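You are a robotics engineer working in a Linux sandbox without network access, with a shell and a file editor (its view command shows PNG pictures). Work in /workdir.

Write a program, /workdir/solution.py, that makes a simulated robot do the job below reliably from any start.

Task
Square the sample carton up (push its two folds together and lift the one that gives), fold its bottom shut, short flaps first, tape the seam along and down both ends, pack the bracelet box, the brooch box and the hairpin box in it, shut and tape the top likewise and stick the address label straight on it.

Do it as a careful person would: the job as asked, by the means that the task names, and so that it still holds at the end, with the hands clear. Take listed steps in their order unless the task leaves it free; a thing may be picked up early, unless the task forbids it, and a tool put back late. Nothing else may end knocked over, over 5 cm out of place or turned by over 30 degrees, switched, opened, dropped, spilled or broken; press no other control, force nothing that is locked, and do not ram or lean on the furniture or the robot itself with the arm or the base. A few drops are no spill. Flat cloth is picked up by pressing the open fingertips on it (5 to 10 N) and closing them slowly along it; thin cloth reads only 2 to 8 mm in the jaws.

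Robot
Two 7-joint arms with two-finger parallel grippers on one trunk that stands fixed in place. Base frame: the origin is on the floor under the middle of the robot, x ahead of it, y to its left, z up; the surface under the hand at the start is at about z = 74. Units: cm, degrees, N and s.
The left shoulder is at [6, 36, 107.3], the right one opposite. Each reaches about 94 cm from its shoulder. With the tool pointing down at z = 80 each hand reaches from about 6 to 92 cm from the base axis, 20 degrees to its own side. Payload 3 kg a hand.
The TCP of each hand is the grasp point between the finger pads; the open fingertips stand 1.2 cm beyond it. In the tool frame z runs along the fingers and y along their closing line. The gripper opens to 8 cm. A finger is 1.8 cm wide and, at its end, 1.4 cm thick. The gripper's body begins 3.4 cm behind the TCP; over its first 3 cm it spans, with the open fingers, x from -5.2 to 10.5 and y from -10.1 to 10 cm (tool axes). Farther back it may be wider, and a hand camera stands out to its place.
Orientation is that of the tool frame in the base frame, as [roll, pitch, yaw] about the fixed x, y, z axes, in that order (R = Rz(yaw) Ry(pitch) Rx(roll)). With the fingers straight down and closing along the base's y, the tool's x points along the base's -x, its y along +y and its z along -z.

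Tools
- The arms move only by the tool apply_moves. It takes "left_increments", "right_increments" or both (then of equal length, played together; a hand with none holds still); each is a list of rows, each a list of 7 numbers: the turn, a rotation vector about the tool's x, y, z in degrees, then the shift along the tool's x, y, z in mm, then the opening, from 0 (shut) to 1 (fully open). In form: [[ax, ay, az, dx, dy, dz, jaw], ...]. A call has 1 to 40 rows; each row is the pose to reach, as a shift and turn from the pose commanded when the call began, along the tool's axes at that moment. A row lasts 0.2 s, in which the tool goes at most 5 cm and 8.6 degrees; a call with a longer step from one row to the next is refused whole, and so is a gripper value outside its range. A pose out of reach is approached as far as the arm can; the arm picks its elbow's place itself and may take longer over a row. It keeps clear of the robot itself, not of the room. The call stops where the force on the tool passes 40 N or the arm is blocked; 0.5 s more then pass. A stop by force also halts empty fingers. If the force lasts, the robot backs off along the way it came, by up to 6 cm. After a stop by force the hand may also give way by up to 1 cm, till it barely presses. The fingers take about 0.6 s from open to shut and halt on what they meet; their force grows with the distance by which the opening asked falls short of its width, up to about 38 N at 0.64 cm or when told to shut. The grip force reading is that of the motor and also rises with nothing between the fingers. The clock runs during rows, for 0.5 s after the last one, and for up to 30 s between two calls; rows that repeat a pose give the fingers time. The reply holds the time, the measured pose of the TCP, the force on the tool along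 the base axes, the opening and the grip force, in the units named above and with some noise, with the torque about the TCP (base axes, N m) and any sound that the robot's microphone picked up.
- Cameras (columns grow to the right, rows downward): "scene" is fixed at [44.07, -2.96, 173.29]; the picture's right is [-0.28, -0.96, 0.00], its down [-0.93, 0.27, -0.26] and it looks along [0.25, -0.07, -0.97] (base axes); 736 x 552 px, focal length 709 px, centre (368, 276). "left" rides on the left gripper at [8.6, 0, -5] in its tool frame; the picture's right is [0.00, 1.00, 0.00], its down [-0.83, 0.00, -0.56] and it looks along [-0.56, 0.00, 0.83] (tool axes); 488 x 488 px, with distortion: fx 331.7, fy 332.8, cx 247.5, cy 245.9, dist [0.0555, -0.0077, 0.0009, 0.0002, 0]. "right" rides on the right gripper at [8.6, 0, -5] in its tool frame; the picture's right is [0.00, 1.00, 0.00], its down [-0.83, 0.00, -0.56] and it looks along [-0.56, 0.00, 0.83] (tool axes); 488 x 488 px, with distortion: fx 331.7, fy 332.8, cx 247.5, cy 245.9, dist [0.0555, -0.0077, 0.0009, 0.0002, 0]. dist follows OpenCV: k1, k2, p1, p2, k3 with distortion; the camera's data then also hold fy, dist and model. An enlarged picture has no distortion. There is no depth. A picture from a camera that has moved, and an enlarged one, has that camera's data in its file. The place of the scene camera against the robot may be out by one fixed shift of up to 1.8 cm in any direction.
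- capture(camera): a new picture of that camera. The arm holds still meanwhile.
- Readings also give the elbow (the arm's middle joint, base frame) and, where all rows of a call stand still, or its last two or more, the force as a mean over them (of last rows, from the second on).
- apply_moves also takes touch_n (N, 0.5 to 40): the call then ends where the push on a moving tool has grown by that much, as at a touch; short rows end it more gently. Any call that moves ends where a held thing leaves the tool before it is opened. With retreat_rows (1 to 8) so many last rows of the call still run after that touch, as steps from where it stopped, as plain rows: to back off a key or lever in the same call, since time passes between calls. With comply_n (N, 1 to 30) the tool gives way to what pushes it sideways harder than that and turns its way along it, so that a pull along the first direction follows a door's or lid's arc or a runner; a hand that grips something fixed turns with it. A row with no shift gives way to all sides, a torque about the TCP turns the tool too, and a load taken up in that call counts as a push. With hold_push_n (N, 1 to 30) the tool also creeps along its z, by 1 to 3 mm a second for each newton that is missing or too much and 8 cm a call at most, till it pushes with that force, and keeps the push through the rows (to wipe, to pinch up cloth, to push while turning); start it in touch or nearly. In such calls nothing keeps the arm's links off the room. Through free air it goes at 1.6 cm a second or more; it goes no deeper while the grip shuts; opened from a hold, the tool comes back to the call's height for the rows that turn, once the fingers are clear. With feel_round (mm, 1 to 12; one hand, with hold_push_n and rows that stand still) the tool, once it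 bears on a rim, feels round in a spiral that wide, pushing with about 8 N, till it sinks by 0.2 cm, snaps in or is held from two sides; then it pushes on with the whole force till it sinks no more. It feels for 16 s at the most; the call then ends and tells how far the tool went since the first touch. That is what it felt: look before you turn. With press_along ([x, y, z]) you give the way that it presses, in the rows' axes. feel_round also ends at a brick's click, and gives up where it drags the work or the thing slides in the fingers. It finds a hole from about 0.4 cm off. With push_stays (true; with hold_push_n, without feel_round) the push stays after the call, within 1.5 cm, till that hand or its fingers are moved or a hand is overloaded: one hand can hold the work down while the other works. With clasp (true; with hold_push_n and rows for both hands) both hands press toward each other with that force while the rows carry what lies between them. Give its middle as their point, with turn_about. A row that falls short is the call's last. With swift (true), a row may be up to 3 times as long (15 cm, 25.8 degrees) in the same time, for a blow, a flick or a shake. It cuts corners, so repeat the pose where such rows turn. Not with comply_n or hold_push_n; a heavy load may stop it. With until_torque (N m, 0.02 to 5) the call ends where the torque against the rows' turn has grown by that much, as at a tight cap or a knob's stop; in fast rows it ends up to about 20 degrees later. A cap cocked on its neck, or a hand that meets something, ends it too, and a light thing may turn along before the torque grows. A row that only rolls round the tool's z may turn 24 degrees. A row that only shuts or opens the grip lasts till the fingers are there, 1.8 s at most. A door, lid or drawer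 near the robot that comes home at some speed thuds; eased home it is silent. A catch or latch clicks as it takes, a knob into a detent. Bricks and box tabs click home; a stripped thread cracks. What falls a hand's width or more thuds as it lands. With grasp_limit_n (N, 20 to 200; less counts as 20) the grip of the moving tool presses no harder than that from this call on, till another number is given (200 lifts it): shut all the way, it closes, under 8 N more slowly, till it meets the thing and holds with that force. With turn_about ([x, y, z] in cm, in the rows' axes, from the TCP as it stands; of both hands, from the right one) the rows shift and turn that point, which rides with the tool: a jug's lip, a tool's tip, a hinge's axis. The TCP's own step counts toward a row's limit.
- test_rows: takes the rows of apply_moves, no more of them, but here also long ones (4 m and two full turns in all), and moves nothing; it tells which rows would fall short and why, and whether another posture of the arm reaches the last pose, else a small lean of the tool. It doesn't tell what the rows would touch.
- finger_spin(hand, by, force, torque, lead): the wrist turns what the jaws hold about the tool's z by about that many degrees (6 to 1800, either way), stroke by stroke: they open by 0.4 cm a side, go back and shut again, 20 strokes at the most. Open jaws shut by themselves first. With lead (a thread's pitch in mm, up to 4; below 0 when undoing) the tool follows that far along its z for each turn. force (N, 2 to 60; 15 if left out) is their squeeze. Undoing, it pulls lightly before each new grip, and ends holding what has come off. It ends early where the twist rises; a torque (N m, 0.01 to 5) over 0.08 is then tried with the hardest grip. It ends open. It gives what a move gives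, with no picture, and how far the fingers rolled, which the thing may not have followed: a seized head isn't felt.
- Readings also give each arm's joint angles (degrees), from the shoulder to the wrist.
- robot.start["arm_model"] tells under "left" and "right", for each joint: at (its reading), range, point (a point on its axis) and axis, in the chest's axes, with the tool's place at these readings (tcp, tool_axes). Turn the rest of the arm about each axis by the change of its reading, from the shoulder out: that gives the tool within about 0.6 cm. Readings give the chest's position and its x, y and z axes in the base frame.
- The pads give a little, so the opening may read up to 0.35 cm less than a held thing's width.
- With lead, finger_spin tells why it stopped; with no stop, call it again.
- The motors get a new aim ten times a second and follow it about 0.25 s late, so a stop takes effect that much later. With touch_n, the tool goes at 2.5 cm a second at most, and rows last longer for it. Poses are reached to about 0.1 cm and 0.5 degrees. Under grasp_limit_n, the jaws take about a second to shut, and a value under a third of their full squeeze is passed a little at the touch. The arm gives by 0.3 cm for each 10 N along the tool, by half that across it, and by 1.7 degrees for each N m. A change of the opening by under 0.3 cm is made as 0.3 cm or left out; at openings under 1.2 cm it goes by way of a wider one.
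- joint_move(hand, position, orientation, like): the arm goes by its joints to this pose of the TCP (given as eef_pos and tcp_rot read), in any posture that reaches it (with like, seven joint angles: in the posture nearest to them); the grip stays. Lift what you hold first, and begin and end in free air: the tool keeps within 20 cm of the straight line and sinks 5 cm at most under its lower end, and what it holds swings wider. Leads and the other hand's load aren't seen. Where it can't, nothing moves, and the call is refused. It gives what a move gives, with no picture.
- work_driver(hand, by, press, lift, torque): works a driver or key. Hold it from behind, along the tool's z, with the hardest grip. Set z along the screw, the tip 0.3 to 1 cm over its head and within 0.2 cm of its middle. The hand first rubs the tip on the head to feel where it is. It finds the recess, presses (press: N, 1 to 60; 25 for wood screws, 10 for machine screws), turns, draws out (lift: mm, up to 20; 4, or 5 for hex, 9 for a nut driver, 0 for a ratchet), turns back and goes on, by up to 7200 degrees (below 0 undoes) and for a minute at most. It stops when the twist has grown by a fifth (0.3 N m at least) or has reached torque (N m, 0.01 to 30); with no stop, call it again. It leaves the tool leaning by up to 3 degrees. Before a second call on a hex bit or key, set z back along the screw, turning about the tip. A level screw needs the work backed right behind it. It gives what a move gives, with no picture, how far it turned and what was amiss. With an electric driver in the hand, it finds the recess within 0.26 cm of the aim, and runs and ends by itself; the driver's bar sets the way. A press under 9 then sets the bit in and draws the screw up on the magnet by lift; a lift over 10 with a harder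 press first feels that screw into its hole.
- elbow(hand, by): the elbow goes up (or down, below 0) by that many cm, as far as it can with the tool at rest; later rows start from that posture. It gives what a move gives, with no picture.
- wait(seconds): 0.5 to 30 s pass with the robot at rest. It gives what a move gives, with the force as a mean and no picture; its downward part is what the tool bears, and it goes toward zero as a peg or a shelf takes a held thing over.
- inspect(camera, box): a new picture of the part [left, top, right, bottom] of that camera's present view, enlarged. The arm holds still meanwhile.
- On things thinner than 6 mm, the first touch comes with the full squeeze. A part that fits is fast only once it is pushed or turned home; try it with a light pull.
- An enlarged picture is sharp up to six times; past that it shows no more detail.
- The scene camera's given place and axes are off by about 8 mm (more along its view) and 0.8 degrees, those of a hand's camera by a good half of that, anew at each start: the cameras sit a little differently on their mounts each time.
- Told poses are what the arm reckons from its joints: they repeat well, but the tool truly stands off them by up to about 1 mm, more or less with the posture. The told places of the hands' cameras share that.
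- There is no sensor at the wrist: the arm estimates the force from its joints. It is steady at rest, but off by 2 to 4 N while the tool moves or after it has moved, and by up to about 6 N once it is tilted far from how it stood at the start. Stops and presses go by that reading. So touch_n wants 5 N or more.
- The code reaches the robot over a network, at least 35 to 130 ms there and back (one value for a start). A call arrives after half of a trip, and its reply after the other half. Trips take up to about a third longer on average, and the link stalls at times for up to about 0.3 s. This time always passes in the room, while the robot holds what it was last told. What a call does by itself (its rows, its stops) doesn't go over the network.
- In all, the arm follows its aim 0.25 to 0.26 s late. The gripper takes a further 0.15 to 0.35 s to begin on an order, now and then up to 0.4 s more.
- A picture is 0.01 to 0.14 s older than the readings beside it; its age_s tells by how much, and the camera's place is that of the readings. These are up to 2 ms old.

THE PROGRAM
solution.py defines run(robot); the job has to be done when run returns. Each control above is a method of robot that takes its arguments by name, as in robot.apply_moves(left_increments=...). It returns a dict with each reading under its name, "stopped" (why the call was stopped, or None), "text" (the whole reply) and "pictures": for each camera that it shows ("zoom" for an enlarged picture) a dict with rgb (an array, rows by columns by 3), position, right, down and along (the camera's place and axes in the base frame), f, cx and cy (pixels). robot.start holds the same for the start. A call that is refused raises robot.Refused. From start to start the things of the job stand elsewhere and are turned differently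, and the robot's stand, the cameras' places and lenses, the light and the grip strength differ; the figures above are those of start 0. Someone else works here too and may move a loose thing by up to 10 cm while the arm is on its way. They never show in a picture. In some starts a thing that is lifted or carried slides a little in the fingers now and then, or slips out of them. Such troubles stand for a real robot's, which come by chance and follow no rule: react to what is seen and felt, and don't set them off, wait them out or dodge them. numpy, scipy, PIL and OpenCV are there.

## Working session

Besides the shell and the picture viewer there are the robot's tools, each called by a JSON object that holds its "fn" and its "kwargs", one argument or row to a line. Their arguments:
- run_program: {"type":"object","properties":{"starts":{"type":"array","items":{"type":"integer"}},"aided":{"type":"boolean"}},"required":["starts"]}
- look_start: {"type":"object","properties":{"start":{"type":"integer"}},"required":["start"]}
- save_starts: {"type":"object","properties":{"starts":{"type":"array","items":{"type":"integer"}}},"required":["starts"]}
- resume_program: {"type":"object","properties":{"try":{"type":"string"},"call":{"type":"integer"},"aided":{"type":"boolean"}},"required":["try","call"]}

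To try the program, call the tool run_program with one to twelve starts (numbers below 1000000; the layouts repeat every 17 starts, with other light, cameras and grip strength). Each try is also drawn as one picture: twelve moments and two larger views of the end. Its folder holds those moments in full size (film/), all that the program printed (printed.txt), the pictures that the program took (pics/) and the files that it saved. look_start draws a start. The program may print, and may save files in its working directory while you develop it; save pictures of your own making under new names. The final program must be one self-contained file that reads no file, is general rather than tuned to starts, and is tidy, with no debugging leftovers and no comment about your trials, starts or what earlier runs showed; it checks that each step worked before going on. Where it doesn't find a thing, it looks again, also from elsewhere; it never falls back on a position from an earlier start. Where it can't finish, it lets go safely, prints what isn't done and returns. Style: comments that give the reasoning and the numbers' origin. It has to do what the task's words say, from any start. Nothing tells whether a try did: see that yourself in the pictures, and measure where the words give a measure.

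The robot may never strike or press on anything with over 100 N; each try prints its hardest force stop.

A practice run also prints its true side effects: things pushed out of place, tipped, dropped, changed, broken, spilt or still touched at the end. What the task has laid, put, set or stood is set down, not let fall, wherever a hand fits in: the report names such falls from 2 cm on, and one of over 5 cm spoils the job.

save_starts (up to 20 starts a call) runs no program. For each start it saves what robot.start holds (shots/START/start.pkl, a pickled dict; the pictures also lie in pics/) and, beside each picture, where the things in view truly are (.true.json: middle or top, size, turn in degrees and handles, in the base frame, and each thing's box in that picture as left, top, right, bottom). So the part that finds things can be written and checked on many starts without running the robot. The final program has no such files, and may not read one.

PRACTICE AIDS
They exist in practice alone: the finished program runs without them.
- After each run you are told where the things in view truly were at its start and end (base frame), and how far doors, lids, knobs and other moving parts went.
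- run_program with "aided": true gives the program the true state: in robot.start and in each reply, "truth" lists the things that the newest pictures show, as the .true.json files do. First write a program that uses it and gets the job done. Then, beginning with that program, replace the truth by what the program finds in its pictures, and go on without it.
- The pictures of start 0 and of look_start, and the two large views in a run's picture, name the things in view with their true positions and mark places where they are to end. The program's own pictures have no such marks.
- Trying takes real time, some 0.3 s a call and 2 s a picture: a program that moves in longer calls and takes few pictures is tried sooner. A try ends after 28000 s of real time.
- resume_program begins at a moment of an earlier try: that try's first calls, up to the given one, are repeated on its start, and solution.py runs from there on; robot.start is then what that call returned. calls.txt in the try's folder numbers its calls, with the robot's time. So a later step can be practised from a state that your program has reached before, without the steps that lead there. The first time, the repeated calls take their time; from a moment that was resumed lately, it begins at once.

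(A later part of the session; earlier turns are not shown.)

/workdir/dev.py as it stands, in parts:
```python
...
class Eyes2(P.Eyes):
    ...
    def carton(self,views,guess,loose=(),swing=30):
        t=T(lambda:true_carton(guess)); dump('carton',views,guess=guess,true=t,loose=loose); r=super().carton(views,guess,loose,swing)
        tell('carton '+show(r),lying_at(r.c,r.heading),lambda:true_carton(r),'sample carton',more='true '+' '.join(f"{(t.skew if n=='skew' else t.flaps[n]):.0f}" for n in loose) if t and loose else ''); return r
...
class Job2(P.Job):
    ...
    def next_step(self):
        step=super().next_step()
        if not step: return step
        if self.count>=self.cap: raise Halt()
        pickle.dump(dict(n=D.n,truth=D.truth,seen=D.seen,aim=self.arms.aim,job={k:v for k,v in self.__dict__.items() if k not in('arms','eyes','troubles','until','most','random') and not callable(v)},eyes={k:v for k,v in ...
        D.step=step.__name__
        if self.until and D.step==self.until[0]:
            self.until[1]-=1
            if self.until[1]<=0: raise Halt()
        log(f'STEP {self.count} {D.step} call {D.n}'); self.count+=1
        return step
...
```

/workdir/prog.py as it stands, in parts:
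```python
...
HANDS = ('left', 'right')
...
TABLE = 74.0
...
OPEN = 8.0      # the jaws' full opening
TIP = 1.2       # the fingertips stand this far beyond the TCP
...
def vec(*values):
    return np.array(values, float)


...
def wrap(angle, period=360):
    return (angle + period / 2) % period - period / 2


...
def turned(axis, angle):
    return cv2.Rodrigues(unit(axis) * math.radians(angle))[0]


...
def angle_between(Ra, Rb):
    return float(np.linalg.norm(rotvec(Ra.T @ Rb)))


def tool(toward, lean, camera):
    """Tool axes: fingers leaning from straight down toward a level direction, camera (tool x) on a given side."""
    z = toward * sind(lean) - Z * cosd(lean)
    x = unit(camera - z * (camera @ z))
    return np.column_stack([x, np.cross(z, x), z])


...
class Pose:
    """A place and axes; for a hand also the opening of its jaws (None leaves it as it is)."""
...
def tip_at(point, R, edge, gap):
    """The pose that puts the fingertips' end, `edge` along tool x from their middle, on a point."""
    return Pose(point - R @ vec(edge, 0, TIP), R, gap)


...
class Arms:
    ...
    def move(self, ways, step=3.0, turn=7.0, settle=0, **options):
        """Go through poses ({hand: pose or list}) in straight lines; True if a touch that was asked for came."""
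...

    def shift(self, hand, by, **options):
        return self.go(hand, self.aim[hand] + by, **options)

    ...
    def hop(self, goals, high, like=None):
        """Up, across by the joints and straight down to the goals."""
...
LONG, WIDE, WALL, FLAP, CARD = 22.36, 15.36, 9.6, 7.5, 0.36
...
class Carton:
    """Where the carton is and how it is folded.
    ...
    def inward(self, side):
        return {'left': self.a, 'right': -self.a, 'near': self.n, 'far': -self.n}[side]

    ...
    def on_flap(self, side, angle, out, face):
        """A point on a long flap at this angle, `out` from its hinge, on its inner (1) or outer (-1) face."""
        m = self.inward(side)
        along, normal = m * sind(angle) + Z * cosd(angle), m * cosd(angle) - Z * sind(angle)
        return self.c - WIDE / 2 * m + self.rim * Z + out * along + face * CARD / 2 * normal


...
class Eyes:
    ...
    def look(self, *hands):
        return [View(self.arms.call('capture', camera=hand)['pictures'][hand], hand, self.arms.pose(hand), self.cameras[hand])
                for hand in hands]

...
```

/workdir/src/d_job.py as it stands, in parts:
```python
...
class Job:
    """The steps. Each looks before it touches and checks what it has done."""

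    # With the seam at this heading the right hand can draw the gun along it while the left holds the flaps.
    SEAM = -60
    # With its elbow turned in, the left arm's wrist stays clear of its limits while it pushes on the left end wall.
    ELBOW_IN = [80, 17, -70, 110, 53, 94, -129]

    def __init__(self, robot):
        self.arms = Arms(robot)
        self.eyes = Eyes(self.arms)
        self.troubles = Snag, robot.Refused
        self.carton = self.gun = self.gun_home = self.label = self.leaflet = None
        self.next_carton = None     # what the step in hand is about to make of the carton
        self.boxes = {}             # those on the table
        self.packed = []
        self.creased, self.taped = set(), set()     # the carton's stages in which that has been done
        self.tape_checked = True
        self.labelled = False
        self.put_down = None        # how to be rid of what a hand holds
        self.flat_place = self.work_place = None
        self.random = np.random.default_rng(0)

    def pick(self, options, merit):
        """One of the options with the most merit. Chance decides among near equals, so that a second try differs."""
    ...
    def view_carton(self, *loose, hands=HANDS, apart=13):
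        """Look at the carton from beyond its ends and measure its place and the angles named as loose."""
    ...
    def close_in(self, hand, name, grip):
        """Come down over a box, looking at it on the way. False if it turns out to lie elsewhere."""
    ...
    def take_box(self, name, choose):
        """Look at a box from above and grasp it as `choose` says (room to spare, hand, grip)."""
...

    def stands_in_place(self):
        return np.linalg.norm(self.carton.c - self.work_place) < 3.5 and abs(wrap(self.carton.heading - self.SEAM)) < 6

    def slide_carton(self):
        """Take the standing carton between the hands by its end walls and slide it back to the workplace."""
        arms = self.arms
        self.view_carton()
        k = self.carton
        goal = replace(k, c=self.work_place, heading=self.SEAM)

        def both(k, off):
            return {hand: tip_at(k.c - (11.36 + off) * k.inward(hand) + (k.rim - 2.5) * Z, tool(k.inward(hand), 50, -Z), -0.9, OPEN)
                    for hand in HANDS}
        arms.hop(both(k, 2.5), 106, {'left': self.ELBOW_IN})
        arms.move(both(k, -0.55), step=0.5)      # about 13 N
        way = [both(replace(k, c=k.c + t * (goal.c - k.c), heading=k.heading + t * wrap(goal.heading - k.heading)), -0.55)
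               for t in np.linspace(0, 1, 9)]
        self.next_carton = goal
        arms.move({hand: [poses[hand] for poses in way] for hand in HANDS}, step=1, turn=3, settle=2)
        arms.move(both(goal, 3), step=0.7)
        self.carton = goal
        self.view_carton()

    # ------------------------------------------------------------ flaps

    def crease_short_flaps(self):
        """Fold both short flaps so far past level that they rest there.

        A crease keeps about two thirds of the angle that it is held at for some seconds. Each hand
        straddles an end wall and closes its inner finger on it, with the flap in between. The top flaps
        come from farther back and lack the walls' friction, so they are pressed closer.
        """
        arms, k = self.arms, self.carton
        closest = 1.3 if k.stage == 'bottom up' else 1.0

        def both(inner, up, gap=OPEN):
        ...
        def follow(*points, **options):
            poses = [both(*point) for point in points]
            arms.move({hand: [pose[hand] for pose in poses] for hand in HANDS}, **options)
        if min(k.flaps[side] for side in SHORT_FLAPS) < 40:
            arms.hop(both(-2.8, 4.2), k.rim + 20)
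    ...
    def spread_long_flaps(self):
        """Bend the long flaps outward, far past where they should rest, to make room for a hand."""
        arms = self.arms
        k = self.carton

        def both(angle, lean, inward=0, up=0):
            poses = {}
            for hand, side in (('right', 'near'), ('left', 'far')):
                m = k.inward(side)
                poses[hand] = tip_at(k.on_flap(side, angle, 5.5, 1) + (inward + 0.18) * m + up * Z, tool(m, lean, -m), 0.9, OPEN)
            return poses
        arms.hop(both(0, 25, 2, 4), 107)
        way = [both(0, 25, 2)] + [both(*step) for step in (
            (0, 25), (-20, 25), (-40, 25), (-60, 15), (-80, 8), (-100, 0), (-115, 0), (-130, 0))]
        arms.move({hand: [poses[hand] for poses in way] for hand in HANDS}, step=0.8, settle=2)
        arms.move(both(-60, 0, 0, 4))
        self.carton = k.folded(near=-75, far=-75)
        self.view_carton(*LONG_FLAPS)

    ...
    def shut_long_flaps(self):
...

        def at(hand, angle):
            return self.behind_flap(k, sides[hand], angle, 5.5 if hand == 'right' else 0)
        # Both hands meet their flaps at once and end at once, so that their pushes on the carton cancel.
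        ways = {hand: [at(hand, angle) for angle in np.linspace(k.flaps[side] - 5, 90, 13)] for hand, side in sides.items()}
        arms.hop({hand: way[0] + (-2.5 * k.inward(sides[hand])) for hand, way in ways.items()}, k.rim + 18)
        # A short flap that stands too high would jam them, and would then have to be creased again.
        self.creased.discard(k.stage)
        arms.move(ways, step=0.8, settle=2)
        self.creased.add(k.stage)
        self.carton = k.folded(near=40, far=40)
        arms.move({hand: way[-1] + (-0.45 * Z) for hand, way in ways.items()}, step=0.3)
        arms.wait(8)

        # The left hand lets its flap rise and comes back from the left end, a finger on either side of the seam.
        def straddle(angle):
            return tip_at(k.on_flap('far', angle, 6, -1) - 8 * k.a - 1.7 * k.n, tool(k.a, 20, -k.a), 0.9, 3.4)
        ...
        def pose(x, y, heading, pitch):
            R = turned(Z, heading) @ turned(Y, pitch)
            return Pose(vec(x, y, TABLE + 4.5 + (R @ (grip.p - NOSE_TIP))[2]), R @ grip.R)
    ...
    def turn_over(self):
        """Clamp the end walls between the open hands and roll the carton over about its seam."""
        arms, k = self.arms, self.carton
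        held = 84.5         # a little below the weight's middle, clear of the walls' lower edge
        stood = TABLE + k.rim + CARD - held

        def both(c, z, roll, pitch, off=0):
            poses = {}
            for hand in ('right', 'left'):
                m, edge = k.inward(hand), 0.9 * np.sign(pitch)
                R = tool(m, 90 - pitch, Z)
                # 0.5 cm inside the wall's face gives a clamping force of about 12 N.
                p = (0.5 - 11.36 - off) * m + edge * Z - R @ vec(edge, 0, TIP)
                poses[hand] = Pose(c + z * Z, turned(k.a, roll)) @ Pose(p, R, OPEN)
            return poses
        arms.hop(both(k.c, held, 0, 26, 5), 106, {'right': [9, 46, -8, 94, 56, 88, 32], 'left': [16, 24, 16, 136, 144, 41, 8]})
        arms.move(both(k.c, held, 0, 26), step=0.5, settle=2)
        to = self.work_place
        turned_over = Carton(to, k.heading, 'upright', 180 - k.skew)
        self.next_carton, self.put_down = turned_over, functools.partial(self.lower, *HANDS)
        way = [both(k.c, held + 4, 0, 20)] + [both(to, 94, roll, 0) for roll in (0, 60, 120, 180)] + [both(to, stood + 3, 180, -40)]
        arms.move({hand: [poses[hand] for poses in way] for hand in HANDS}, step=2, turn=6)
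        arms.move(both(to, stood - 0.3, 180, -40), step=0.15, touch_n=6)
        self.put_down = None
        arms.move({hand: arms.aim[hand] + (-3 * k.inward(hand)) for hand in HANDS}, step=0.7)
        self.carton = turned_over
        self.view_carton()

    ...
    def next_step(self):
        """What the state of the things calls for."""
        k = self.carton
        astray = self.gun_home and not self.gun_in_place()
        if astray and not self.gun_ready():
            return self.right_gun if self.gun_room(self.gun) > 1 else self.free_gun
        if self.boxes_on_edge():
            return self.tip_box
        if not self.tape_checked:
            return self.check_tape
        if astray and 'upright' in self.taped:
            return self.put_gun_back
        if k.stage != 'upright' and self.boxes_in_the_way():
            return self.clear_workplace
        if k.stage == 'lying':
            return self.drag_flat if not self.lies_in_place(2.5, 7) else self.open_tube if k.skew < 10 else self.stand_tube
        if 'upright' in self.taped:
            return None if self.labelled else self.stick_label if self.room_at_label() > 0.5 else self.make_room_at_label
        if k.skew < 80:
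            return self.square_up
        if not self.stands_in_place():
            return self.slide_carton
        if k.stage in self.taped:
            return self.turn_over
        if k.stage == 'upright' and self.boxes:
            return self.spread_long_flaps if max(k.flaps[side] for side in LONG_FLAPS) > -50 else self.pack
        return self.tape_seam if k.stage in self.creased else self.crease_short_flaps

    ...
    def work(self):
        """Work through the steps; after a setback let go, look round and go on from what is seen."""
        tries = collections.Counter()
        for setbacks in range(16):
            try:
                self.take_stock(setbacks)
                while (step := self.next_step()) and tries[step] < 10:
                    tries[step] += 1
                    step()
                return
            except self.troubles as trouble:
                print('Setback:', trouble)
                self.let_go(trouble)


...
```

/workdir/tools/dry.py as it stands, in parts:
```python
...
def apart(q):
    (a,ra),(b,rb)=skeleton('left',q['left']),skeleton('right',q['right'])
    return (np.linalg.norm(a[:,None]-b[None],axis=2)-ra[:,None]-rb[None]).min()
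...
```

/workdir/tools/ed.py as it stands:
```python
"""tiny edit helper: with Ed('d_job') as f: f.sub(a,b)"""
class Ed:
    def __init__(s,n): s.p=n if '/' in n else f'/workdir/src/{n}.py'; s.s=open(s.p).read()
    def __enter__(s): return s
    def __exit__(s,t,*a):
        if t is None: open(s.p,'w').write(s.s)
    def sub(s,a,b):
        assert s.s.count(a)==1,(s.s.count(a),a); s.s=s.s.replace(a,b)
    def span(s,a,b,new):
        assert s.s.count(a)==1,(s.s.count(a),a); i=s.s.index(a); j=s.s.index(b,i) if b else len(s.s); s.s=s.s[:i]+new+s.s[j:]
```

{"fn": "resume_program", "kwargs": {
  "try": "104_start126",
  "call": 318,
  "aided": true
}}

```text
start 126: the program ran to its end; ended at 738 s after 5 calls; force stops 0; side effects: sample carton back top is still touched; sample carton front top is still touched; picture: runs/107_start126/film.png
truly, at the start (base frame, cm): bracelet box middle [76.1, 2.2, 75.6], turned -4.0 degrees; sample carton inside top [72.1, -25.5, 81.8], turned -102.0 degrees; brooch box middle [81.3, 18.9, 75.8], turned 95.0 degrees; hairpin box middle [53.8, -6.1, 75.5], turned -114.0 degrees; address label middle [89.1, 1.3, 81.5], turned -115.0 degrees; sample carton back bottom flap middle [64.5, -39.2, 75.1], turned to 0.0 degrees (shut 90.0, open 0.0); sample carton front bottom flap middle [67.7, -24.6, 74.2], turned to 0.0 degrees (shut 90.0, open 0.0); sample carton left bottom flap middle [68.9, -21.2, 74.8], turned to 0.0 degrees (shut 90.0, open 0.0); sample carton back wall middle [72.9, -41.1, 75.1], turned to 178.0 degrees (shut 90.0, open 0.0); sample carton left wall middle [76.9, -23.0, 74.8], turned to 2.0 degrees (shut 90.0, open 0.0); label feeder middle [91.5, 0.2, 77.7], turned -115.0 degrees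; sample carton back top flap middle [81.4, -42.9, 75.1], turned to 0.0 degrees (shut 90.0, open 0.0); sample carton front top flap middle [84.6, -28.3, 74.2], turned to 0.0 degrees (shut 90.0, open 0.0); sample carton left top flap middle [85.0, -24.8, 74.8], turned to 0.0 degrees (shut 90.0, open 0.0); blue tape gun middle [73.5, -59.8, 76.9], turned 5.0 degrees
truly, at the end (base frame, cm): sample carton middle [60.8, -10.9, 79.0], turned -60.0 degrees; bracelet box middle [54.3, -15.1, 79.8], turned -60.0 degrees; address label middle [89.1, 1.3, 81.5], turned -115.0 degrees; sample carton front top flap middle [57.5, -12.8, 84.0], turned to 86.9 degrees (shut 90.0, open 0.0); sample carton right top flap middle [57.9, -21.5, 83.0], turned to 96.3 degrees (shut 90.0, open 0.0); sample carton back top flap middle [51.1, -17.2, 83.9], turned to 88.4 degrees (shut 90.0, open 0.0); sample carton left top flap middle [50.7, -8.6, 83.2], turned to 92.5 degrees (shut 90.0, open 0.0); sample carton right wall middle [59.9, -24.7, 79.0], turned to 87.5 degrees (shut 90.0, open 0.0); sample carton back wall middle [47.8, -19.2, 79.0], turned to 92.5 degrees (shut 90.0, open 0.0); sample carton front bottom flap middle [57.5, -12.8, 74.2], turned to 90.3 degrees (shut 90.0, open 0.0); sample carton right bottom flap middle [57.9, -21.5, 74.6], turned to 90.0 degrees (shut 90.0, open 0.0); sample carton back bottom flap middle [51.1, -17.2, 74.2], turned to 90.3 degrees (shut 90.0, open 0.0); sample carton left wall middle [48.7, -5.4, 79.0], turned to 87.5 degrees (shut 90.0, open 0.0); label feeder middle [91.5, 0.2, 77.7], turned -115.0 degrees; blue tape gun middle [73.8, -59.7, 76.9], turned 5.0 degrees
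truly, parts that move: sample carton back bottom flap turns from 90 (shut) to 0 (open) degrees: 0 at the start, 0 to 90.3 on the way, 90.3 at the end; sample carton front bottom flap turns from 90 (shut) to 0 (open) degrees: 0 at the start, 0 to 90.3 on the way, 90.3 at the end; sample carton left bottom flap turns from 90 (shut) to 0 (open) degrees: 0 at the start, 0 to 90 on the way, 90 at the end; sample carton back wall turns from 90 (shut) to 0 (open) degrees: 178 at the start, 92.5 to 178 on the way, 92.5 at the end; sample carton left wall turns from 90 (shut) to 0 (open) degrees: 2 at the start, 2 to 87.5 on the way, 87.5 at the end; sample carton back top flap turns from 90 (shut) to 0 (open) degrees: 0 at the start, -76 to 88.4 on the way, 88.4 at the end; sample carton front top flap turns from 90 (shut) to 0 (open) degrees: 0 at the start, -73.5 to 86.9 on the way, 86.9 at the end; sample carton left top flap turns from 90 (shut) to 0 (open) degrees: 0 at the start, 0 to 92.7 on the way, 92.5 at the end
```

```bash
cd /workdir; cat runs/107_start126/log.txt | cut -c1-170
```

```text
#319 j R[40.9 -29.0 101.7] F[1 1 1] w8.0 q[11 -33 0 160 2 49 -20] el138 
#320 j L[69.9 -6.0 101.8] F[-1 -2 2] w8.0 q[29 48 6 53 -1 80 -117] el122 
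#321 a L[70.2 -6.3 83.5] F[-1 -0 0] w8.0 R[40.9 -29.1 83.3] F[1 0 2] w8.0 q[13 0 -1 166 8 10 -25] el139 
#322 a L[61.8 -11.1 89.4] F[3 0 2] w8.0 R[49.4 -24.4 89.4] F[-2 -1 2] w8.0 
    5 [61.0 -11.0 79.0] y -60.0 t 90 b0 f9 l93 r96 brac [54.5 -15.1 79.8] 3
#323 a L[56.8 -13.9 85.8] F[4 -1 6] w8.0 R[54.3 -21.6 85.6] F[-2 -1 6] w8.0 
    90 [60.8 -10.9 79.0] y -60.0 t 90 b88 f87 l92 r96 brac [54.3 -15.1 79.8] 3
```

```bash
cd /workdir; awk '/STEP .* spread/,/STEP .* slide/' runs/104_start123/log.txt | head -14 | cut -c1-260; echo; for r in runs/10[034]_start*; do awk '/STEP .* spread/{f=1} f&&/^#/{n++; if(n==1||n==2||n==4)print; if(n==4)exit}' $r/log.txt | grep -o "R\[.*" | cut -c1-100| tr '\n' '|'; echo; done; cat tools/k.py | head -40; grep -n "def \|class " kin.py
```

```text
STEP 10 spread_long_flaps call 266
#267 j R[49.9 -13.5 107.0] F[1 -1 -2] w8.0 q[27 -19 0 148 4 26 -6] el140 
#268 j L[58.6 -8.4 107.0] F[-2 0 -1] w8.0 q[15 36 28 71 7 85 -112] el128 
#269 a L[58.6 -8.5 94.8] F[-1 -1 0] w8.0 R[50.0 -13.5 94.8] F[-0 0 -1] w8.0 
#270 a L[63.6 -5.6 89.3] F[-5 -3 5] w8.0 R[45.2 -16.3 89.6] F[4 4 4] w8.0  right hand out of reach, approached as far as the arm can: row 15 (row 15: the arm can't take that pose from this posture; short by 0.4 cm and 2.0 degrees)
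!! SETBACK #270 the left hand fell short of its pose spread_long_flaps:1593 move:231
#271 a L[63.6 -5.6 89.3] F[-5 -3 5] w8.0 
#272 a L[64.9 -4.7 92.8] F[-0 -3 -0] w8.0 
#  moved sample carton [60.7 -6.8 79.0] y-60 (#271) -> [58.4 -8.3 79.0] y-60 t90
#273 a L[64.8 -4.7 109.8] F[0 -1 -0] w8.0 
#274 a R[45.0 -16.4 89.4] F[1 -1 -0] w8.0 
#275 a R[43.6 -17.2 93.1] F[1 0 -3] w8.0 
#276 a R[43.7 -17.3 109.9] F[0 2 -3] w8.0 
#277 j R[55.0 -41.0 122.0] F[0 0 -1] w8.0 q[-3 -12 -2 111 -0 82 -95] el140 

R[50.7 -15.9 107.0] F[1 0 -1] w8.0 q[24 -19 0 148 6 26 -11] el140 |R[45.4 -18.9 81.7] F[-3 -2 3] w8.0 |
R[51.3 -17.1 107.0] F[1 -1 0] w8.0 q[22 -19 0 148 8 26 -15] el140 |R[46.1 -20.3 81.7] F[-3 -2 3] w8.0 |
R[51.9 -12.1 107.0] F[-1 -1 -0] w8.0 q[27 -15 1 144 3 26 -4] el140 |R[46.5 -15.1 81.6] F[-2 -1 2] w8.0 |
R[51.3 -17.3 107.0] F[-1 0 1] w8.0 q[23 -19 -1 148 8 26 -15] el140 |R[46.0 -20.4 81.6] F[-3 -2 2] w8.0 |
R[50.7 -16.8 107.0] F[-2 0 0] w8.0 q[22 -20 1 149 7 26 -12] el140 |R[45.5 -19.8 81.6] F[-3 -2 4] w8.0 |
R[50.0 -18.6 107.0] F[2 -2 0] w8.0 q[22 -22 -1 151 7 27 -15] el140 |R[44.7 -21.7 81.6] F[-1 -3 4] w8.0 |
R[50.6 -17.4 107.1] F[2 2 -2] w8.0 q[22 -21 0 150 6 26 -12] el140 |R[45.3 -20.4 81.7] F[-2 -1 4] w8.0 |
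R[50.3 -17.9 107.1] F[0 3 2] w8.0 q[22 -22 -0 150 7 27 -13] el140 |R[45.0 -21.0 81.7] F[-6 -1 2] w8.0 |
R[52.2 -16.5 107.0] F[-0 -1 -1] w8.0 q[22 -17 1 146 8 26 -14] el140 |R[47.1 -19.6 81.6] F[-4 -2 2] w8.0 |
R[50.6 -17.6 107.1] F[-0 1 -0] w8.0 q[21 -21 1 150 8 26 -14] el140 |R[45.3 -20.7 81.6] F[-3 -4 4] w8.0 |
R[50.0 -16.0 107.0] F[1 1 1] w8.0 q[24 -21 0 149 5 26 -10] el140 |R[44.8 -18.9 81.6] F[-3 -2 3] w8.0 |
R[50.0 -18.0 107.0] F[0 1 1] w8.0 q[23 -22 -1 151 7 27 -13] el140 |R[44.7 -21.0 81.6] F[-4 -4 4] w8.0 |
R[50.7 -17.5 107.0] F[0 -1 0] w8.0 q[23 -20 -1 149 8 27 -15] el140 |R[45.4 -20.6 81.6] F[-3 -2 4] w8.0 |
R[50.4 -17.9 107.0] F[1 2 2] w8.0 q[23 -21 -1 150 8 27 -16] el140 |R[45.1 -21.0 81.7] F[-3 -1 4] w8.0 |
R[49.9 -13.5 107.0] F[1 -1 -2] w8.0 q[27 -19 0 148 4 26 -6] el140 |R[45.2 -16.3 89.6] F[4 4 4] w8.0  right hand out of reach, approached as far as the arm can: row 15 |
R[51.2 -15.5 107.0] F[0 -1 2] w8.0 q[25 -18 -0 147 5 26 -10] el140 |R[45.9 -18.5 81.6] F[-5 -4 2] w8.0 |
R[51.2 -17.1 107.1] F[1 -1 0] w8.0 q[22 -19 0 148 7 27 -13] el140 |R[45.9 -20.1 81.6] F[-4 -3 5] w8.0 |
R[49.8 -18.0 107.0] F[2 -1 0] w8.0 q[23 -22 -1 151 6 26 -12] el140 |R[44.5 -21.0 81.6] F[-3 -2 4] w8.0 |
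R[51.4 -16.9 107.0] F[2 3 -3] w8.0 q[23 -19 -1 148 7 26 -12] el140 |R[46.1 -19.8 81.7] F[-3 2 3] w8.0 |
R[50.5 -17.4 107.0] F[1 1 3] w8.0 q[23 -21 -1 150 8 27 -14] el140 |R[45.3 -20.5 81.6] F[-2 0 5] w8.0 |
R[49.2 -18.5 107.1] F[3 -0 1] w8.0 q[23 -24 -1 152 6 27 -11] el140 |R[43.8 -21.3 81.7] F[-3 -2 2] w8.0 |
R[50.7 -17.5 107.0] F[2 1 -3] w8.0 q[22 -20 -0 149 8 26 -14] el140 |R[45.4 -20.5 81.6] F[-3 0 1] w8.0 |
import sys,pickle; sys.path.insert(0,'/workdir')
from kin import *
from builtins import print
START=pickle.load(open('/workdir/shots/0/start.pkl','rb'))
A={h:Arm(START,h) for h in HANDS}
HOME={'left':V(10,0,0,125,0,55,10),'right':V(10,0,0,125,0,55,10)}
def path(h,poses,q=None,show=True,name=''):
    a=A[h]; q=HOME[h] if q is None else q
    p0,R0,_,_=a.fk(q); out=[]
    for p,R in poses:
        n=max(1,int(max(np.linalg.norm(p-p0)/5,ang(R,R0)/10))+1); rv=Rot.from_matrix(R0.T@R).as_rotvec(); worst=0
        for i in range(1,n+1):
            q,e=a.ik(p0+(p-p0)*i/n,R0@Rot.from_rotvec(rv*i/n).as_matrix(),q,iters=8 if i<n else 40); 
        pts=a.fk(q)[2]
        if show: print(name,h[0],fmt(p,0),'err%.1f'%e,'q',fmt(q,0),'m%.0f'%a.margin(q),'elbow',fmt(pts[3],0),'wrist',fmt(pts[5],0))
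        p0,R0=p,R; out.append((q,e))
    return out
def lean(d,a): return unit(d*math.sin(math.radians(a))-Z*math.cos(math.radians(a)))
def posture(h,p,R,n=1):
    """elbow-up postures with the wrist well bent, best first"""
    a=A[h]; s=1 if h=='left' else -1; out=[]
    az=math.degrees(math.atan2(p[1]-36*s,p[0]-6))
    for q5 in (-120,0,120):
        for q7 in (-150,-45,60):
            for sw in (0,35):
                q0=V(-s*az-sw,20+sw/2,sw*1.3,115,q5,60,q7)
                q,e=a.ik(p,R,q0,iters=50)
                if e<0.2:
                    el=a.fk(q)[2][3]
                    out.append((min(a.margin(q),q[5],45)+0.1*(el[2]-130),q,el))
    out.sort(key=lambda t:-t[0]); return out[:n]
2:def skew_rot(a, t):
5:class Arm:
6:    def __init__(s, start, h):
11:    def fk(s, q):
17:    def ik(s, p, R, q, iters=60, rest=None):
31:    def margin(s, q): return float(np.minimum(q - s.lo, s.hi - q).min())
```

```bash
cd /workdir; for r in runs/10[034]_start* runs/093*; do awk -v r=$(basename $r) '/^STEP/{s=$3} /out of reach|REFUSED|near the other|blocked/{print r, s, $0}' $r/log.txt | sed -E 's/F\[[^]]*\]//g; s/approached as far as the arm can//' | cut -c1-230; done | awk '{k=$1$2; if(c[k]++<2)print}'
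```

```text
100_start102 spread_long_flaps #216 REFUSED joint_move it found no way there; nothing moved
100_start105 spread_long_flaps #276 REFUSED joint_move it found no way there; nothing moved
100_start105 tape_seam #389 a L[71.2 -5.6 83.8]  w7.9 R[44.4 -29.9 83.1]  w8.0  left hand out of reach, : row 6 (row 6: the arm is stretched; short by 0.7 cm and 0.0 degrees)
100_start111 spread_long_flaps #216 REFUSED joint_move it found no way there; nothing moved
100_start112 spread_long_flaps #216 REFUSED joint_move it found no way there; nothing moved
100_start115 spread_long_flaps #247 REFUSED joint_move it found no way there; nothing moved
103_start131 spread_long_flaps #221 REFUSED joint_move it found no way there; nothing moved
103_start131 tape_seam #318 REFUSED joint_move it found no way there; nothing moved
103_start132 spread_long_flaps #255 REFUSED joint_move it found no way there; nothing moved
104_start120 spread_long_flaps #294 REFUSED joint_move it found no way there; nothing moved
104_start121 spread_long_flaps #240 REFUSED joint_move it found no way there; nothing moved
104_start122 spread_long_flaps #244 REFUSED joint_move it found no way there; nothing moved
104_start123 spread_long_flaps #270 a L[63.6 -5.6 89.3]  w8.0 R[45.2 -16.3 89.6]  w8.0  right hand out of reach, : row 15 (row 15: the arm can't take that pose from this posture; short by 0.4 cm and 2.0 degrees)
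104_start125 pack #277 REFUSED joint_move it found no way there; nothing moved
104_start126 spread_long_flaps #240 REFUSED joint_move it found no way there; nothing moved
104_start127 spread_long_flaps #264 REFUSED joint_move it found no way there; nothing moved
104_start130 spread_long_flaps #298 REFUSED joint_move it found no way there; nothing moved
093_start107 spread_long_flaps #224 REFUSED joint_move it found no way there; nothing moved
093_start108 spread_long_flaps #380 REFUSED joint_move it found no way there; nothing moved
093_start110 spread_long_flaps #1473 REFUSED joint_move it found no way there; nothing moved
093_start110 tape_seam #1593 a L[67.8 -8.9 85.4]  w8.0 q[30 88 13 6 5 96 -116] el100 R[45.9 -28.7 86.0]  w8.0  left hand out of reach, : row 9 (row 9: joint 4 at its end (1 is at the shoulder); short by 0.7 cm and 0.0 degrees)
093_start110 tape_seam #1596 a L[68.3 -7.6 91.8]  w8.0 q[29 82 13 7 5 101 -116] el104  left hand out of reach, : row 1 (row 1: joint 4 at its end (1 is at the shoulder); short by 1.0 cm and 0.0 degrees)
093_start113 spread_long_flaps #224 REFUSED joint_move it found no way there; nothing moved
093_start116 spread_long_flaps #203 REFUSED joint_move it found no way there; nothing moved
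093_start118 spread_long_flaps #228 REFUSED joint_move it found no way there; nothing moved
```

```bash
cd /workdir; awk '/STEP .* slide/{n++} n>=1&&n<=2' runs/104_start123/log.txt | cut -c1-170; awk '/STEP .* slide/{n++} n==1' runs/104_start128/log.txt | cut -c1-170;  awk '/STEP .* turn_over/,/STEP .* spread/' runs/104_start128/log.txt | cut -c1-170
```

```text
STEP 11 slide_carton call 304
#305 j L[45.4 -1.3 107.3] F[2 -0 0] w8.0 q[35 -1 8 119 0 62 -16] el139 
#306 j R[58.5 -23.7 107.3] F[-0 -2 -1] w8.0 q[-2 -2 16 120 1 61 -107] el139 
   carton upr [52.0 -12.4] h-59.8 sk93 l0 r2 n-21 f-20 err[0.0 0.0] 0.2 e0.40 c0.00 
#309 j L[44.2 0.8 106.0] F[-1 -2 1] w8.0 q[141 65 -108 148 113 65 -84] el123 
#310 j R[59.7 -25.7 106.0] F[2 -1 1] w8.0 q[-22 17 21 104 35 90 -130] el135 
#311 a L[44.2 0.8 81.3] F[-2 -3 1] w8.0 R[59.7 -25.7 81.3] F[2 0 1] w8.0 
#312 a L[45.7 -1.4 81.4] F[-6 7 0] w8.0 R[58.5 -23.6 81.5] F[8 -11 2] w8.0 
#313 a L[48.8 0.6 81.4] F[-6 7 -0] w8.0 R[61.5 -21.6 81.4] F[5 -10 2] w8.0 
#314 a L[47.1 3.2 81.4] F[1 -3 2] w8.0 R[63.0 -24.2 81.4] F[1 1 2] w8.0 
#315 a L[47.1 3.2 107.3] F[-1 -3 -2] w8.0 R[62.9 -24.3 107.3] F[1 -1 -1] w8.0 
#316 j R[61.5 -21.7 107.3] F[-1 -2 -3] w8.0 q[12 4 2 113 -0 63 -106] el138 
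#317 j L[48.5 0.8 107.2] F[2 -1 -0] w8.0 q[50 1 -10 118 0 61 -20] el139 
   carton upr [51.4 -12.6] h-62.6 sk93 l0 r2 n-21 f-20 err[0.0 0.0] 0.4 e0.40 c0.00 
STEP 12 slide_carton call 319
#320 j R[57.4 -24.1 107.3] F[0 0 -1] w8.0 q[12 -3 1 122 0 61 -104] el139 
#321 j L[45.5 -1.1 107.3] F[2 -1 2] w8.0 q[51 -1 -8 119 0 62 -20] el139 
   carton upr [51.5 -12.6] h-62.8 sk93 l0 r2 n-21 f-20 err[0.0 0.0] 0.2 e0.39 c0.00 
#324 j R[58.5 -26.2 106.1] F[1 -0 0] w8.0 q[-23 13 20 108 37 88 -130] el136 
#325 j L[44.5 1.1 106.0] F[-0 -2 1] w8.0 q[42 -13 4 144 92 13 -102] el140 
#326 a L[44.5 1.0 81.4] F[0 -2 1] w8.0 R[58.5 -26.2 81.4] F[2 0 2] w8.0 
#327 a L[45.7 -1.2 81.3] F[-5 8 1] w8.0 R[57.4 -24.1 81.5] F[6 -10 1] w8.0 
#328 a L[48.6 0.5 81.2] F[-6 5 1] w8.0 R[61.4 -21.6 81.5] F[6 -10 3] w8.0 
#329 a L[47.1 3.2 81.4] F[0 -2 2] w8.0 R[62.9 -24.2 81.4] F[-1 1 2] w8.0 
#330 a L[47.1 3.3 107.3] F[1 -2 -1] w8.0 R[63.0 -24.2 107.3] F[1 1 1] w8.0 
#331 j R[61.5 -21.7 107.3] F[0 -0 -1] w8.0 q[12 4 3 113 -0 63 -105] el138 
#332 j L[48.5 0.8 107.3] F[2 -1 -0] w8.0 q[31 1 9 118 -0 62 -20] el139 
   carton upr [51.4 -12.6] h-62.8 sk93 l0 r2 n-21 f-20 err[0.0 0.0] 0.2 e0.40 c0.00 
STEP 15 slide_carton call 330
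#331 j L[42.2 -2.6 107.2] F[2 -1 -1] w8.0 q[37 -3 10 122 0 61 -12] el139 
#332 j R[55.6 -24.9 107.2] F[3 2 2] w8.0 q[11 -7 1 126 0 60 -108] el140 
   carton upr [48.9 -13.7] h-59.2 sk93 l93 r98 n9 f-43 err[0.1 0.1] -0.2 e0.48 c0.00 
#335 j L[41.1 -0.5 106.0] F[2 -1 -1] w8.0 q[50 -14 4 144 102 4 -105] el140 
#336 j R[56.8 -26.9 106.1] F[-1 2 -1] w8.0 q[-28 13 25 109 35 91 -133] el136 
#337 a L[41.1 -0.5 81.3] F[1 -1 -2] w8.0 q[41 20 4 138 159 29 -172] el134 R[56.7 -26.8 81.4] F[1 1 1] w8.0 
#338 a L[42.3 -2.7 81.2] F[-4 11 -2] w8.0 q[42 23 4 133 159 26 -171] el133 R[55.5 -24.8 81.4] F[6 -9 2] w8.0 
#339 a L[48.6 -3.5 81.2] F[-5 9 -2] w8.0 R[61.4 -25.7 81.5] F[4 -9 3] w8.0 
#  moved sample carton [55.0 -10.1 79.0] y-62 (#338) -> [57.0 -13.5 79.0] y-62 t90
#  moved bracelet box [44.6 -10.7 79.5] y-48 (#338) -> [46.6 -13.9 79.5] y-49 t3
#  moved brooch box [44.4 -16.5 76.4] y30 (#338) -> [46.3 -19.8 76.4] y29 t3
#  moved hairpin box [46.6 -10.6 76.2] y-151 (#338) -> [48.6 -13.9 76.2] y-151 t0
#340 a L[47.1 -0.9 81.4] F[2 -1 -1] w8.0 R[62.9 -28.4 81.4] F[1 3 0] w8.0 
#341 a L[47.0 -0.9 107.2] F[2 1 -3] w8.0 R[62.9 -28.4 107.2] F[0 0 1] w8.0 
#342 j R[61.5 -25.9 107.2] F[4 1 -1] w8.0 q[6 3 4 115 -0 62 -109] el138 
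#343 j L[48.5 -3.3 107.2] F[0 -2 -2] w8.0 q[42 5 1 112 0 63 -17] el138 
   carton upr [50.5 -17.3] h-62.8 sk93 l93 r98 n9 f-43 err[0.0 0.2] -0.8 e0.44 c0.00 
STEP 8 turn_over call 192
#193 j R[65.5 -29.0 106.0] F[-1 0 -0] w8.0 q[-11 36 4 77 44 112 48] el128 
#194 j L[46.3 -0.2 106.0] F[1 0 -3] w8.0 q[35 -9 8 139 137 18 37] el140 
#195 a L[46.3 -0.1 85.2] F[2 -0 -2] w8.0 q[36 18 3 140 157 44 8] el135 R[65.6 -29.0 85.2] F[0 -1 2] w8.0 
#196 a L[48.8 -3.9 85.0] F[-4 8 -3] w8.0 q[37 23 4 131 158 39 9] el133 R[63.1 -25.4 85.2] F[7 -11 1] w8.0 
#197 a L[48.2 -4.3 88.9] F[2 3 -3] w8.0 q[55 18 -14 135 158 42 -165] el135 R[61.8 -24.8 88.9] F[3 -2 3] w8.0 
#  moved sample carton [49.8 -18.7 86.4] y-54 (#196) -> [61.1 -10.5 79.0] y-59 t90
#198 a L[48.0 -4.1 85.0] F[-2 6 -0] w8.0 R[62.1 -25.2 85.2] F[3 -6 4] w8.0 
#199 a L[47.9 -4.0 83.6] F[0 2 -1] w8.0 R[62.2 -25.3 83.9] F[2 -1 2] w8.0 in row 11 (left hand): the force on the tool changed by as much as was asked; the commanded pose
#200 a L[46.2 -1.6 83.7] F[1 -0 -3] w8.0 R[63.8 -27.9 83.9] F[-0 1 1] w8.0 
#201 a L[46.3 -1.5 107.2] F[2 -1 -2] w8.0 R[63.9 -27.9 107.2] F[1 1 2] w8.0 
#202 j L[47.8 -3.7 107.3] F[2 -1 -1] w8.0 q[50 5 -6 112 1 63 -13] el138 
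#203 j R[62.2 -25.4 107.2] F[2 2 -1] w8.0 q[8 4 3 113 0 62 -113] el138 
   carton upr [54.8 -14.9] h-59.1 sk93 l0 r0 n0 f0 err[0.0 0.0] -0.1 e0.39 c0.00 
STEP 9 spread_long_flaps call 205
```

```bash
cd /workdir; PYTHONPATH=tools python3 - <<'EOF'
from ed import Ed
with Ed('d_job') as f:
    f.span('''    def stands_in_place(self):''','''    # ------------------------------------------------------------ flaps''','''    def stands_in_place(self):
        return np.linalg.norm(self.carton.c - self.work_place) < 3.5 and abs(wrap(self.carton.heading - self.SEAM)) < 6

    @staticmethod
    def clamp(k, z, pitch=26, roll=0, off=0):
        """Both hands' open fingertips on the end walls. Pitched more than 26 degrees, their pads lose touch."""
        poses = {}
        for hand in ('right', 'left'):
            m, edge = k.inward(hand), 0.9 * np.sign(pitch)
            R = tool(m, 90 - pitch, Z)
            # 0.5 cm inside the wall's face gives a clamping force of about 12 N.
            p = (0.5 - 11.36 - off) * m + edge * Z - R @ vec(edge, 0, TIP)
            poses[hand] = Pose(k.c + z * Z, turned(k.a, roll)) @ Pose(p, R, OPEN)
        return poses

    def take_carton(self, z):
        self.arms.hop(self.clamp(self.carton, z, off=5), 106, self.CLAMPING)
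        self.arms.move(self.clamp(self.carton, z), step=0.5, settle=2)

    def slide_carton(self):
        """Take the standing carton between the hands and slide it back to the workplace."""
        self.view_carton()
        k = self.carton
        z = min(84.5, k.rim - 2.8)
        way = [replace(k, c=k.c + t * (self.work_place - k.c), heading=k.heading + t * wrap(self.SEAM - k.heading))
               for t in np.linspace(0, 1, 9)]
        self.take_carton(z)
        self.next_carton = way[-1]
        self.arms.together([self.clamp(on_the_way, z) for on_the_way in way], step=1, turn=3, settle=2)
        self.arms.move(self.clamp(way[-1], z, off=3), step=0.7)
        self.carton = way[-1]
        self.view_carton()

''')
    f.span('''        def both(c, z, roll, pitch, off=0):''','''        self.put_down = None
        arms.move({hand: arms.aim[hand] + (-3 * k.inward(hand)) for hand in HANDS}, step=0.7)''','''        turned_over = Carton(self.work_place, k.heading, 'upright', 180 - k.skew)
        self.take_carton(held)
        self.next_carton, self.put_down = turned_over, functools.partial(self.lower, *HANDS)
        arms.together([self.clamp(k, held + 4, 20), *(self.clamp(turned_over, 94, 0, roll) for roll in (0, 60, 120, 180)),
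                       self.clamp(turned_over, stood + 3, -40, 180)], step=2, turn=6)
        arms.move(self.clamp(turned_over, stood - 0.3, -40, 180), step=0.15, touch_n=6)
''')
    f.sub('''        stood = TABLE + k.rim + CARD - held

        turned''','''        stood = TABLE + k.rim + CARD - held
        turned''')
    f.sub('''    ELBOW_IN = [80, 17, -70, 110, 53, 94, -129]
''','''    ELBOW_IN = [80, 17, -70, 110, 53, 94, -129]
    # From these postures the last joints have room for half a turn while the hands face each other.
    CLAMPING = {'right': [9, 46, -8, 94, 56, 88, 32], 'left': [16, 24, 16, 136, 144, 41, 8]}
''')
    f.sub('''            poses = [both(*point) for point in points]
            arms.move({hand: [pose[hand] for pose in poses] for hand in HANDS}, **options)
''','''            arms.together([both(*point) for point in points], **options)
''')
    f.span('''        def both(angle, lean, inward=0, up=0):''','''        arms.move(both(-60, 0, 0, 4))''','''        def both(angle, lean, inward=0, up=0):
            poses = {}
            # Leaning keeps the arms apart. The right one leans less: its wrist would come into line with the forearm.
            for hand, side, share in (('right', 'near', 0.6), ('left', 'far', 1)):
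                m = k.inward(side)
                point = k.on_flap(side, angle, 5.5, 1) + (inward + 0.18) * m + up * Z
                poses[hand] = tip_at(point, tool(m, share * lean, -m), 0.9, OPEN)
            return poses
        arms.hop(both(0, 25, 2, 4), 107)
        arms.together([both(0, 25, 2)] + [both(*step) for step in (
            (0, 25), (-20, 25), (-40, 25), (-60, 15), (-80, 8), (-100, 0), (-115, 0), (-130, 0))], step=0.8, settle=2)
''')
    f.sub('''        arms.move(ways, step=0.8, settle=2)''','''        arms.move(ways, step=0.6, settle=2)''')
    f.sub('''        if not self.stands_in_place():
''','''        if not self.stands_in_place() and self.tries[self.slide_carton] < 5:
''')
    f.sub('''        tries = collections.Counter()
''','')
    f.sub('''and tries[step] < 10:
                    tries[step] += 1''','''and self.tries[step] < 10:
                    self.tries[step] += 1''')
    f.sub('''        self.random = np.random.default_rng(0)

    def pick''','''        self.tries = collections.Counter()
        self.random = np.random.default_rng(0)

    def pick''')
with Ed('a_base') as f:
    f.sub('''    def shift(self, hand, by, **options):''','''    def together(self, stations, **options):
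        """Take both hands through a list of {hand: pose}."""
        return self.move({hand: [poses[hand] for poses in stations] for hand in HANDS}, **options)

    def shift(self, hand, by, **options):''')
with Ed('/workdir/dev.py') as f:
    f.sub("'most','random')","'most','random','tries')")
EOF
python3 -c "import dev"
for s in 120 129 125 127; do echo == $s; grep -n -B6 -A3 -E "^!! (unseen.*box|(brooch|bracelet|hairpin) )" runs/104_start$s/log.txt | cut -c1-140 | head -14; done
```

```text
== 120
35-#30 j L[63.6 -7.1 102.0] F[1 -1 -2] w6.8 q[36 34 0 78 -0 68 -11] el129 
36-#31 a L[63.6 -7.2 102.0] F[1 -1 -2] w7.4 
37-#32 a L[63.5 -7.1 87.5] F[-1 -1 -1] w7.4 
38-   bracelet [63.6 -7.4] 132 err[0.0 -0.0] -0.7 e0.64 c0.86 
39-#34 a L[63.6 -7.4 80.0] F[2 -0 -0] w7.4 
40-#  moved bracelet box [63.6 -7.4 75.6] y43 (#33) -> [72.0 -4.5 75.6] y41 t0
41:!! unseen the bracelet box is not to be seen e0.35 c0.23 #35
42-!! SETBACK #35 the bracelet box is not to be seen clear_workplace:1217 take_box:1298
43-#36 a L[63.6 -7.4 80.0] F[1 -0 -0] w8.0 
44-#37 a L[63.6 -7.3 83.9] F[2 -1 -2] w8.0 
== 129
313-#267 j L[43.2 26.0 105.3] F[-2 -3 1] w4.9 q[14 -28 1 149 0 58 14] el139 
314-#268 a L[43.2 26.0 105.3] F[-2 -2 0] w7.4 
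315-#269 a L[43.3 26.0 87.5] F[-2 -1 0] w7.4 
316-   bracelet [41.9 26.0] -0 err[0.0 -0.1] -0.2 e0.72 c0.88 
317-#271 a L[43.2 26.0 80.0] F[-2 -2 1] w7.4 
318-#  moved bracelet box [41.9 26.1 75.6] y-90 (#270) -> [41.9 16.4 75.6] y-95 t0
319:!! unseen the bracelet box is not to be seen e0.50 c0.25 #272
320-!! SETBACK #272 the bracelet box is not to be seen pack:1340 take_box:1298
321-#273 a L[43.2 26.0 80.0] F[-2 -2 1] w8.0 
322-#274 a L[43.2 26.1 84.0] F[-2 -1 1] w8.0 
== 125
263-#227 j L[42.5 16.1 105.3] F[0 -1 -2] w7.9 q[38 -11 -12 131 6 78 24] el140 
264-#228 a L[42.5 16.1 105.3] F[-1 0 2] w7.6 
265-#229 a L[42.5 16.0 88.6] F[-1 1 0] w7.6 
266-   brooch [40.0 16.0] 0 err[0.1 -0.0] 0.1 e0.69 c0.83 
267-#231 a L[42.4 16.0 81.1] F[-1 1 2] w7.6 
268-#  moved brooch box [39.9 16.0 75.8] y-90 (#230) -> [37.9 6.3 75.8] y-93 t0
269:!! brooch [37.8 6.8] -13 err[-0.1 0.5] -10.1 e0.37 c0.28 
270-#233 a L[42.4 16.0 88.6] F[0 -0 -0] w7.6 
271-#234 a L[42.4 16.0 105.3] F[-2 0 0] w7.6 
272-#235 j L[35.4 7.3 105.3] F[-1 1 -0] w7.6 q[51 -30 -4 156 -21 39 -131] el139 
== 127
54-#46 j L[47.1 -10.4 102.0] F[0 1 2] w6.8 q[47 15 2 107 -1 58 -120] el136 
55-#47 a L[47.1 -10.4 102.0] F[1 1 2] w7.4 
56-#48 a L[47.1 -10.5 87.5] F[1 1 0] w7.4 
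57-   bracelet [47.2 -10.7] 11 err[-0.0 0.0] -0.6 e0.66 c0.91 
58-#50 a L[47.3 -10.7 80.0] F[0 -1 1] w7.4 
59-#  moved bracelet box [47.2 -10.7 75.6] y102 (#49) -> [47.7 -1.0 75.6] y99 t0
60:!! bracelet [48.0 -2.5] 9 err[-0.1 1.5] 0.1 e0.35 c0.38 
61-#52 a L[47.2 -10.7 87.4] F[-1 2 2] w7.4 
62-#53 a L[48.0 -2.5 87.5] F[-0 1 2] w7.4 
63-   bracelet [47.7 -1.0] 9 err[-0.0 0.0] -0.4 e0.66 c0.92 
```

```bash
cd /workdir; PYTHONPATH=tools python3 - <<'EOF'
from ed import Ed
with Ed('d_job') as f:
    f.span('''    def close_in(self, hand, name, grip):''','''    def take_box(self''','''    def close_in(self, hand, name, grip):
        """Come down over a box, looking at it on the way. False if it turns out to lie elsewhere."""
        def still_there(height):
            was = self.boxes[name]
            self.arms.go(hand, was @ grip + height * Z, settle=2)
            box = self.boxes[name] = self.eyes.box(name, self.eyes.look(hand), was)
            return np.linalg.norm(box.p - was.p) < 1 and angle_between(box.R, was.R) < 10
        if still_there(11):
            with contextlib.suppress(Snag):     # from so near, a box that has been moved may be out of view
                return still_there(3.5)
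        return False

''')
EOF
sed -n '378,440p' runs/104_start126/log.txt | grep -v "^#[0-9]* [aj] " | cut -c1-200; ls runs/104_start126/looks | sed -n '30,60p' | tr '\n' ' '
```

```text
!! SETBACK #322 stopped in row 24 (left hand): the force on the tool passed its limit at 48 N (the readings are from after the stop); the commanded pose is  tape_seam:1812 shut_long_flaps:1622
#  moved sample carton [59.4 -7.4 82.4] y-58 (#324) -> [62.4 -8.8 79.0] y-61 t90
#  moved bracelet box [51.7 -11.0 82.6] y-59 (#324) -> [53.6 -11.2 79.6] y-68 t3
#  moved brooch box [51.6 -13.8 79.4] y-136 (#324) -> [53.9 -14.6 76.4] y-142 t3
#  moved hairpin box [55.1 -9.6 79.4] y42 (#324) -> [57.5 -10.2 76.1] y38 t3
   true gun [64.7 -62.3 76.9] [0 0 5] 
   gun [64.6 -62.4] [0 0 5] err[-0.1 -0.1] 0.4 e0.63 c0.45 
   gun [64.6 -62.4 76.9] [0 0 5] err[-0.1 -0.1] 0.4 e0.64 c0.45 s4296
   label [89.2 1.3] -25 err[0.1 0.0] -0.1 e0.72 c0.59 
   carton upr [55.9 -12.8] h-60.9 sk92 l93 r97 n-37 f-43 err[0.1 0.0] 0.1 e0.51 c0.00 true 92 92 96 -36 -42
!! carton upr [60.4 -14.4] h-149.3 sk89 l14 r-34 n-94 f16 err[3.7 3.2] -88.3 e0.21 c0.00 true 92 92 96 -36 -42
STEP 16 crease_short_flaps call 352
!! SETBACK #356 the left hand fell short of its pose crease_short_flaps:1565 follow:1559
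   true gun [64.7 -62.3 76.9] [0 0 5] 
   gun [64.7 -62.3] [0 0 5] err[-0.0 -0.0] 0.3 e0.63 c0.44 
   gun [64.7 -62.3 76.9] [0 0 5] err[-0.0 -0.0] 0.3 e0.64 c0.43 s3304
   label [89.1 1.3] -25 err[0.0 0.0] -0.5 e0.71 c0.65 
   carton upr [56.2 -13.4] h-60.1 sk92 l93 r97 n-37 f-42 err[-0.1 0.1] -0.1 e0.51 c0.00 true 92 93 97 -36 -42
   carton upr [56.2 -13.4] h-60.1 sk92 l93 r97 n-37 f-42 err[-0.1 0.1] -0.1 e0.51 c0.00 true 92 93 97 -36 -42
STEP 17 crease_short_flaps call 387
0263_packed.pkl 0265_carton.pkl 0270_box.pkl 0272_box.pkl 0278_carton.pkl 0283_packed.pkl 0285_carton.pkl 0290_box.pkl 0292_box.pkl 0297_carton.pkl 0302_packed.pkl 0318_carton.pkl 0352_carton.pkl 0352_stock.pkl 0387_carton.pkl 0387_stock.pkl 0421_carton.pkl 0421_stock.pkl 0456_carton.pkl 0456_stock.pkl 0491_carton.pkl 0491_stock.pkl 0526_carton.pkl 0526_stock.pkl survey_truth.pk 
```

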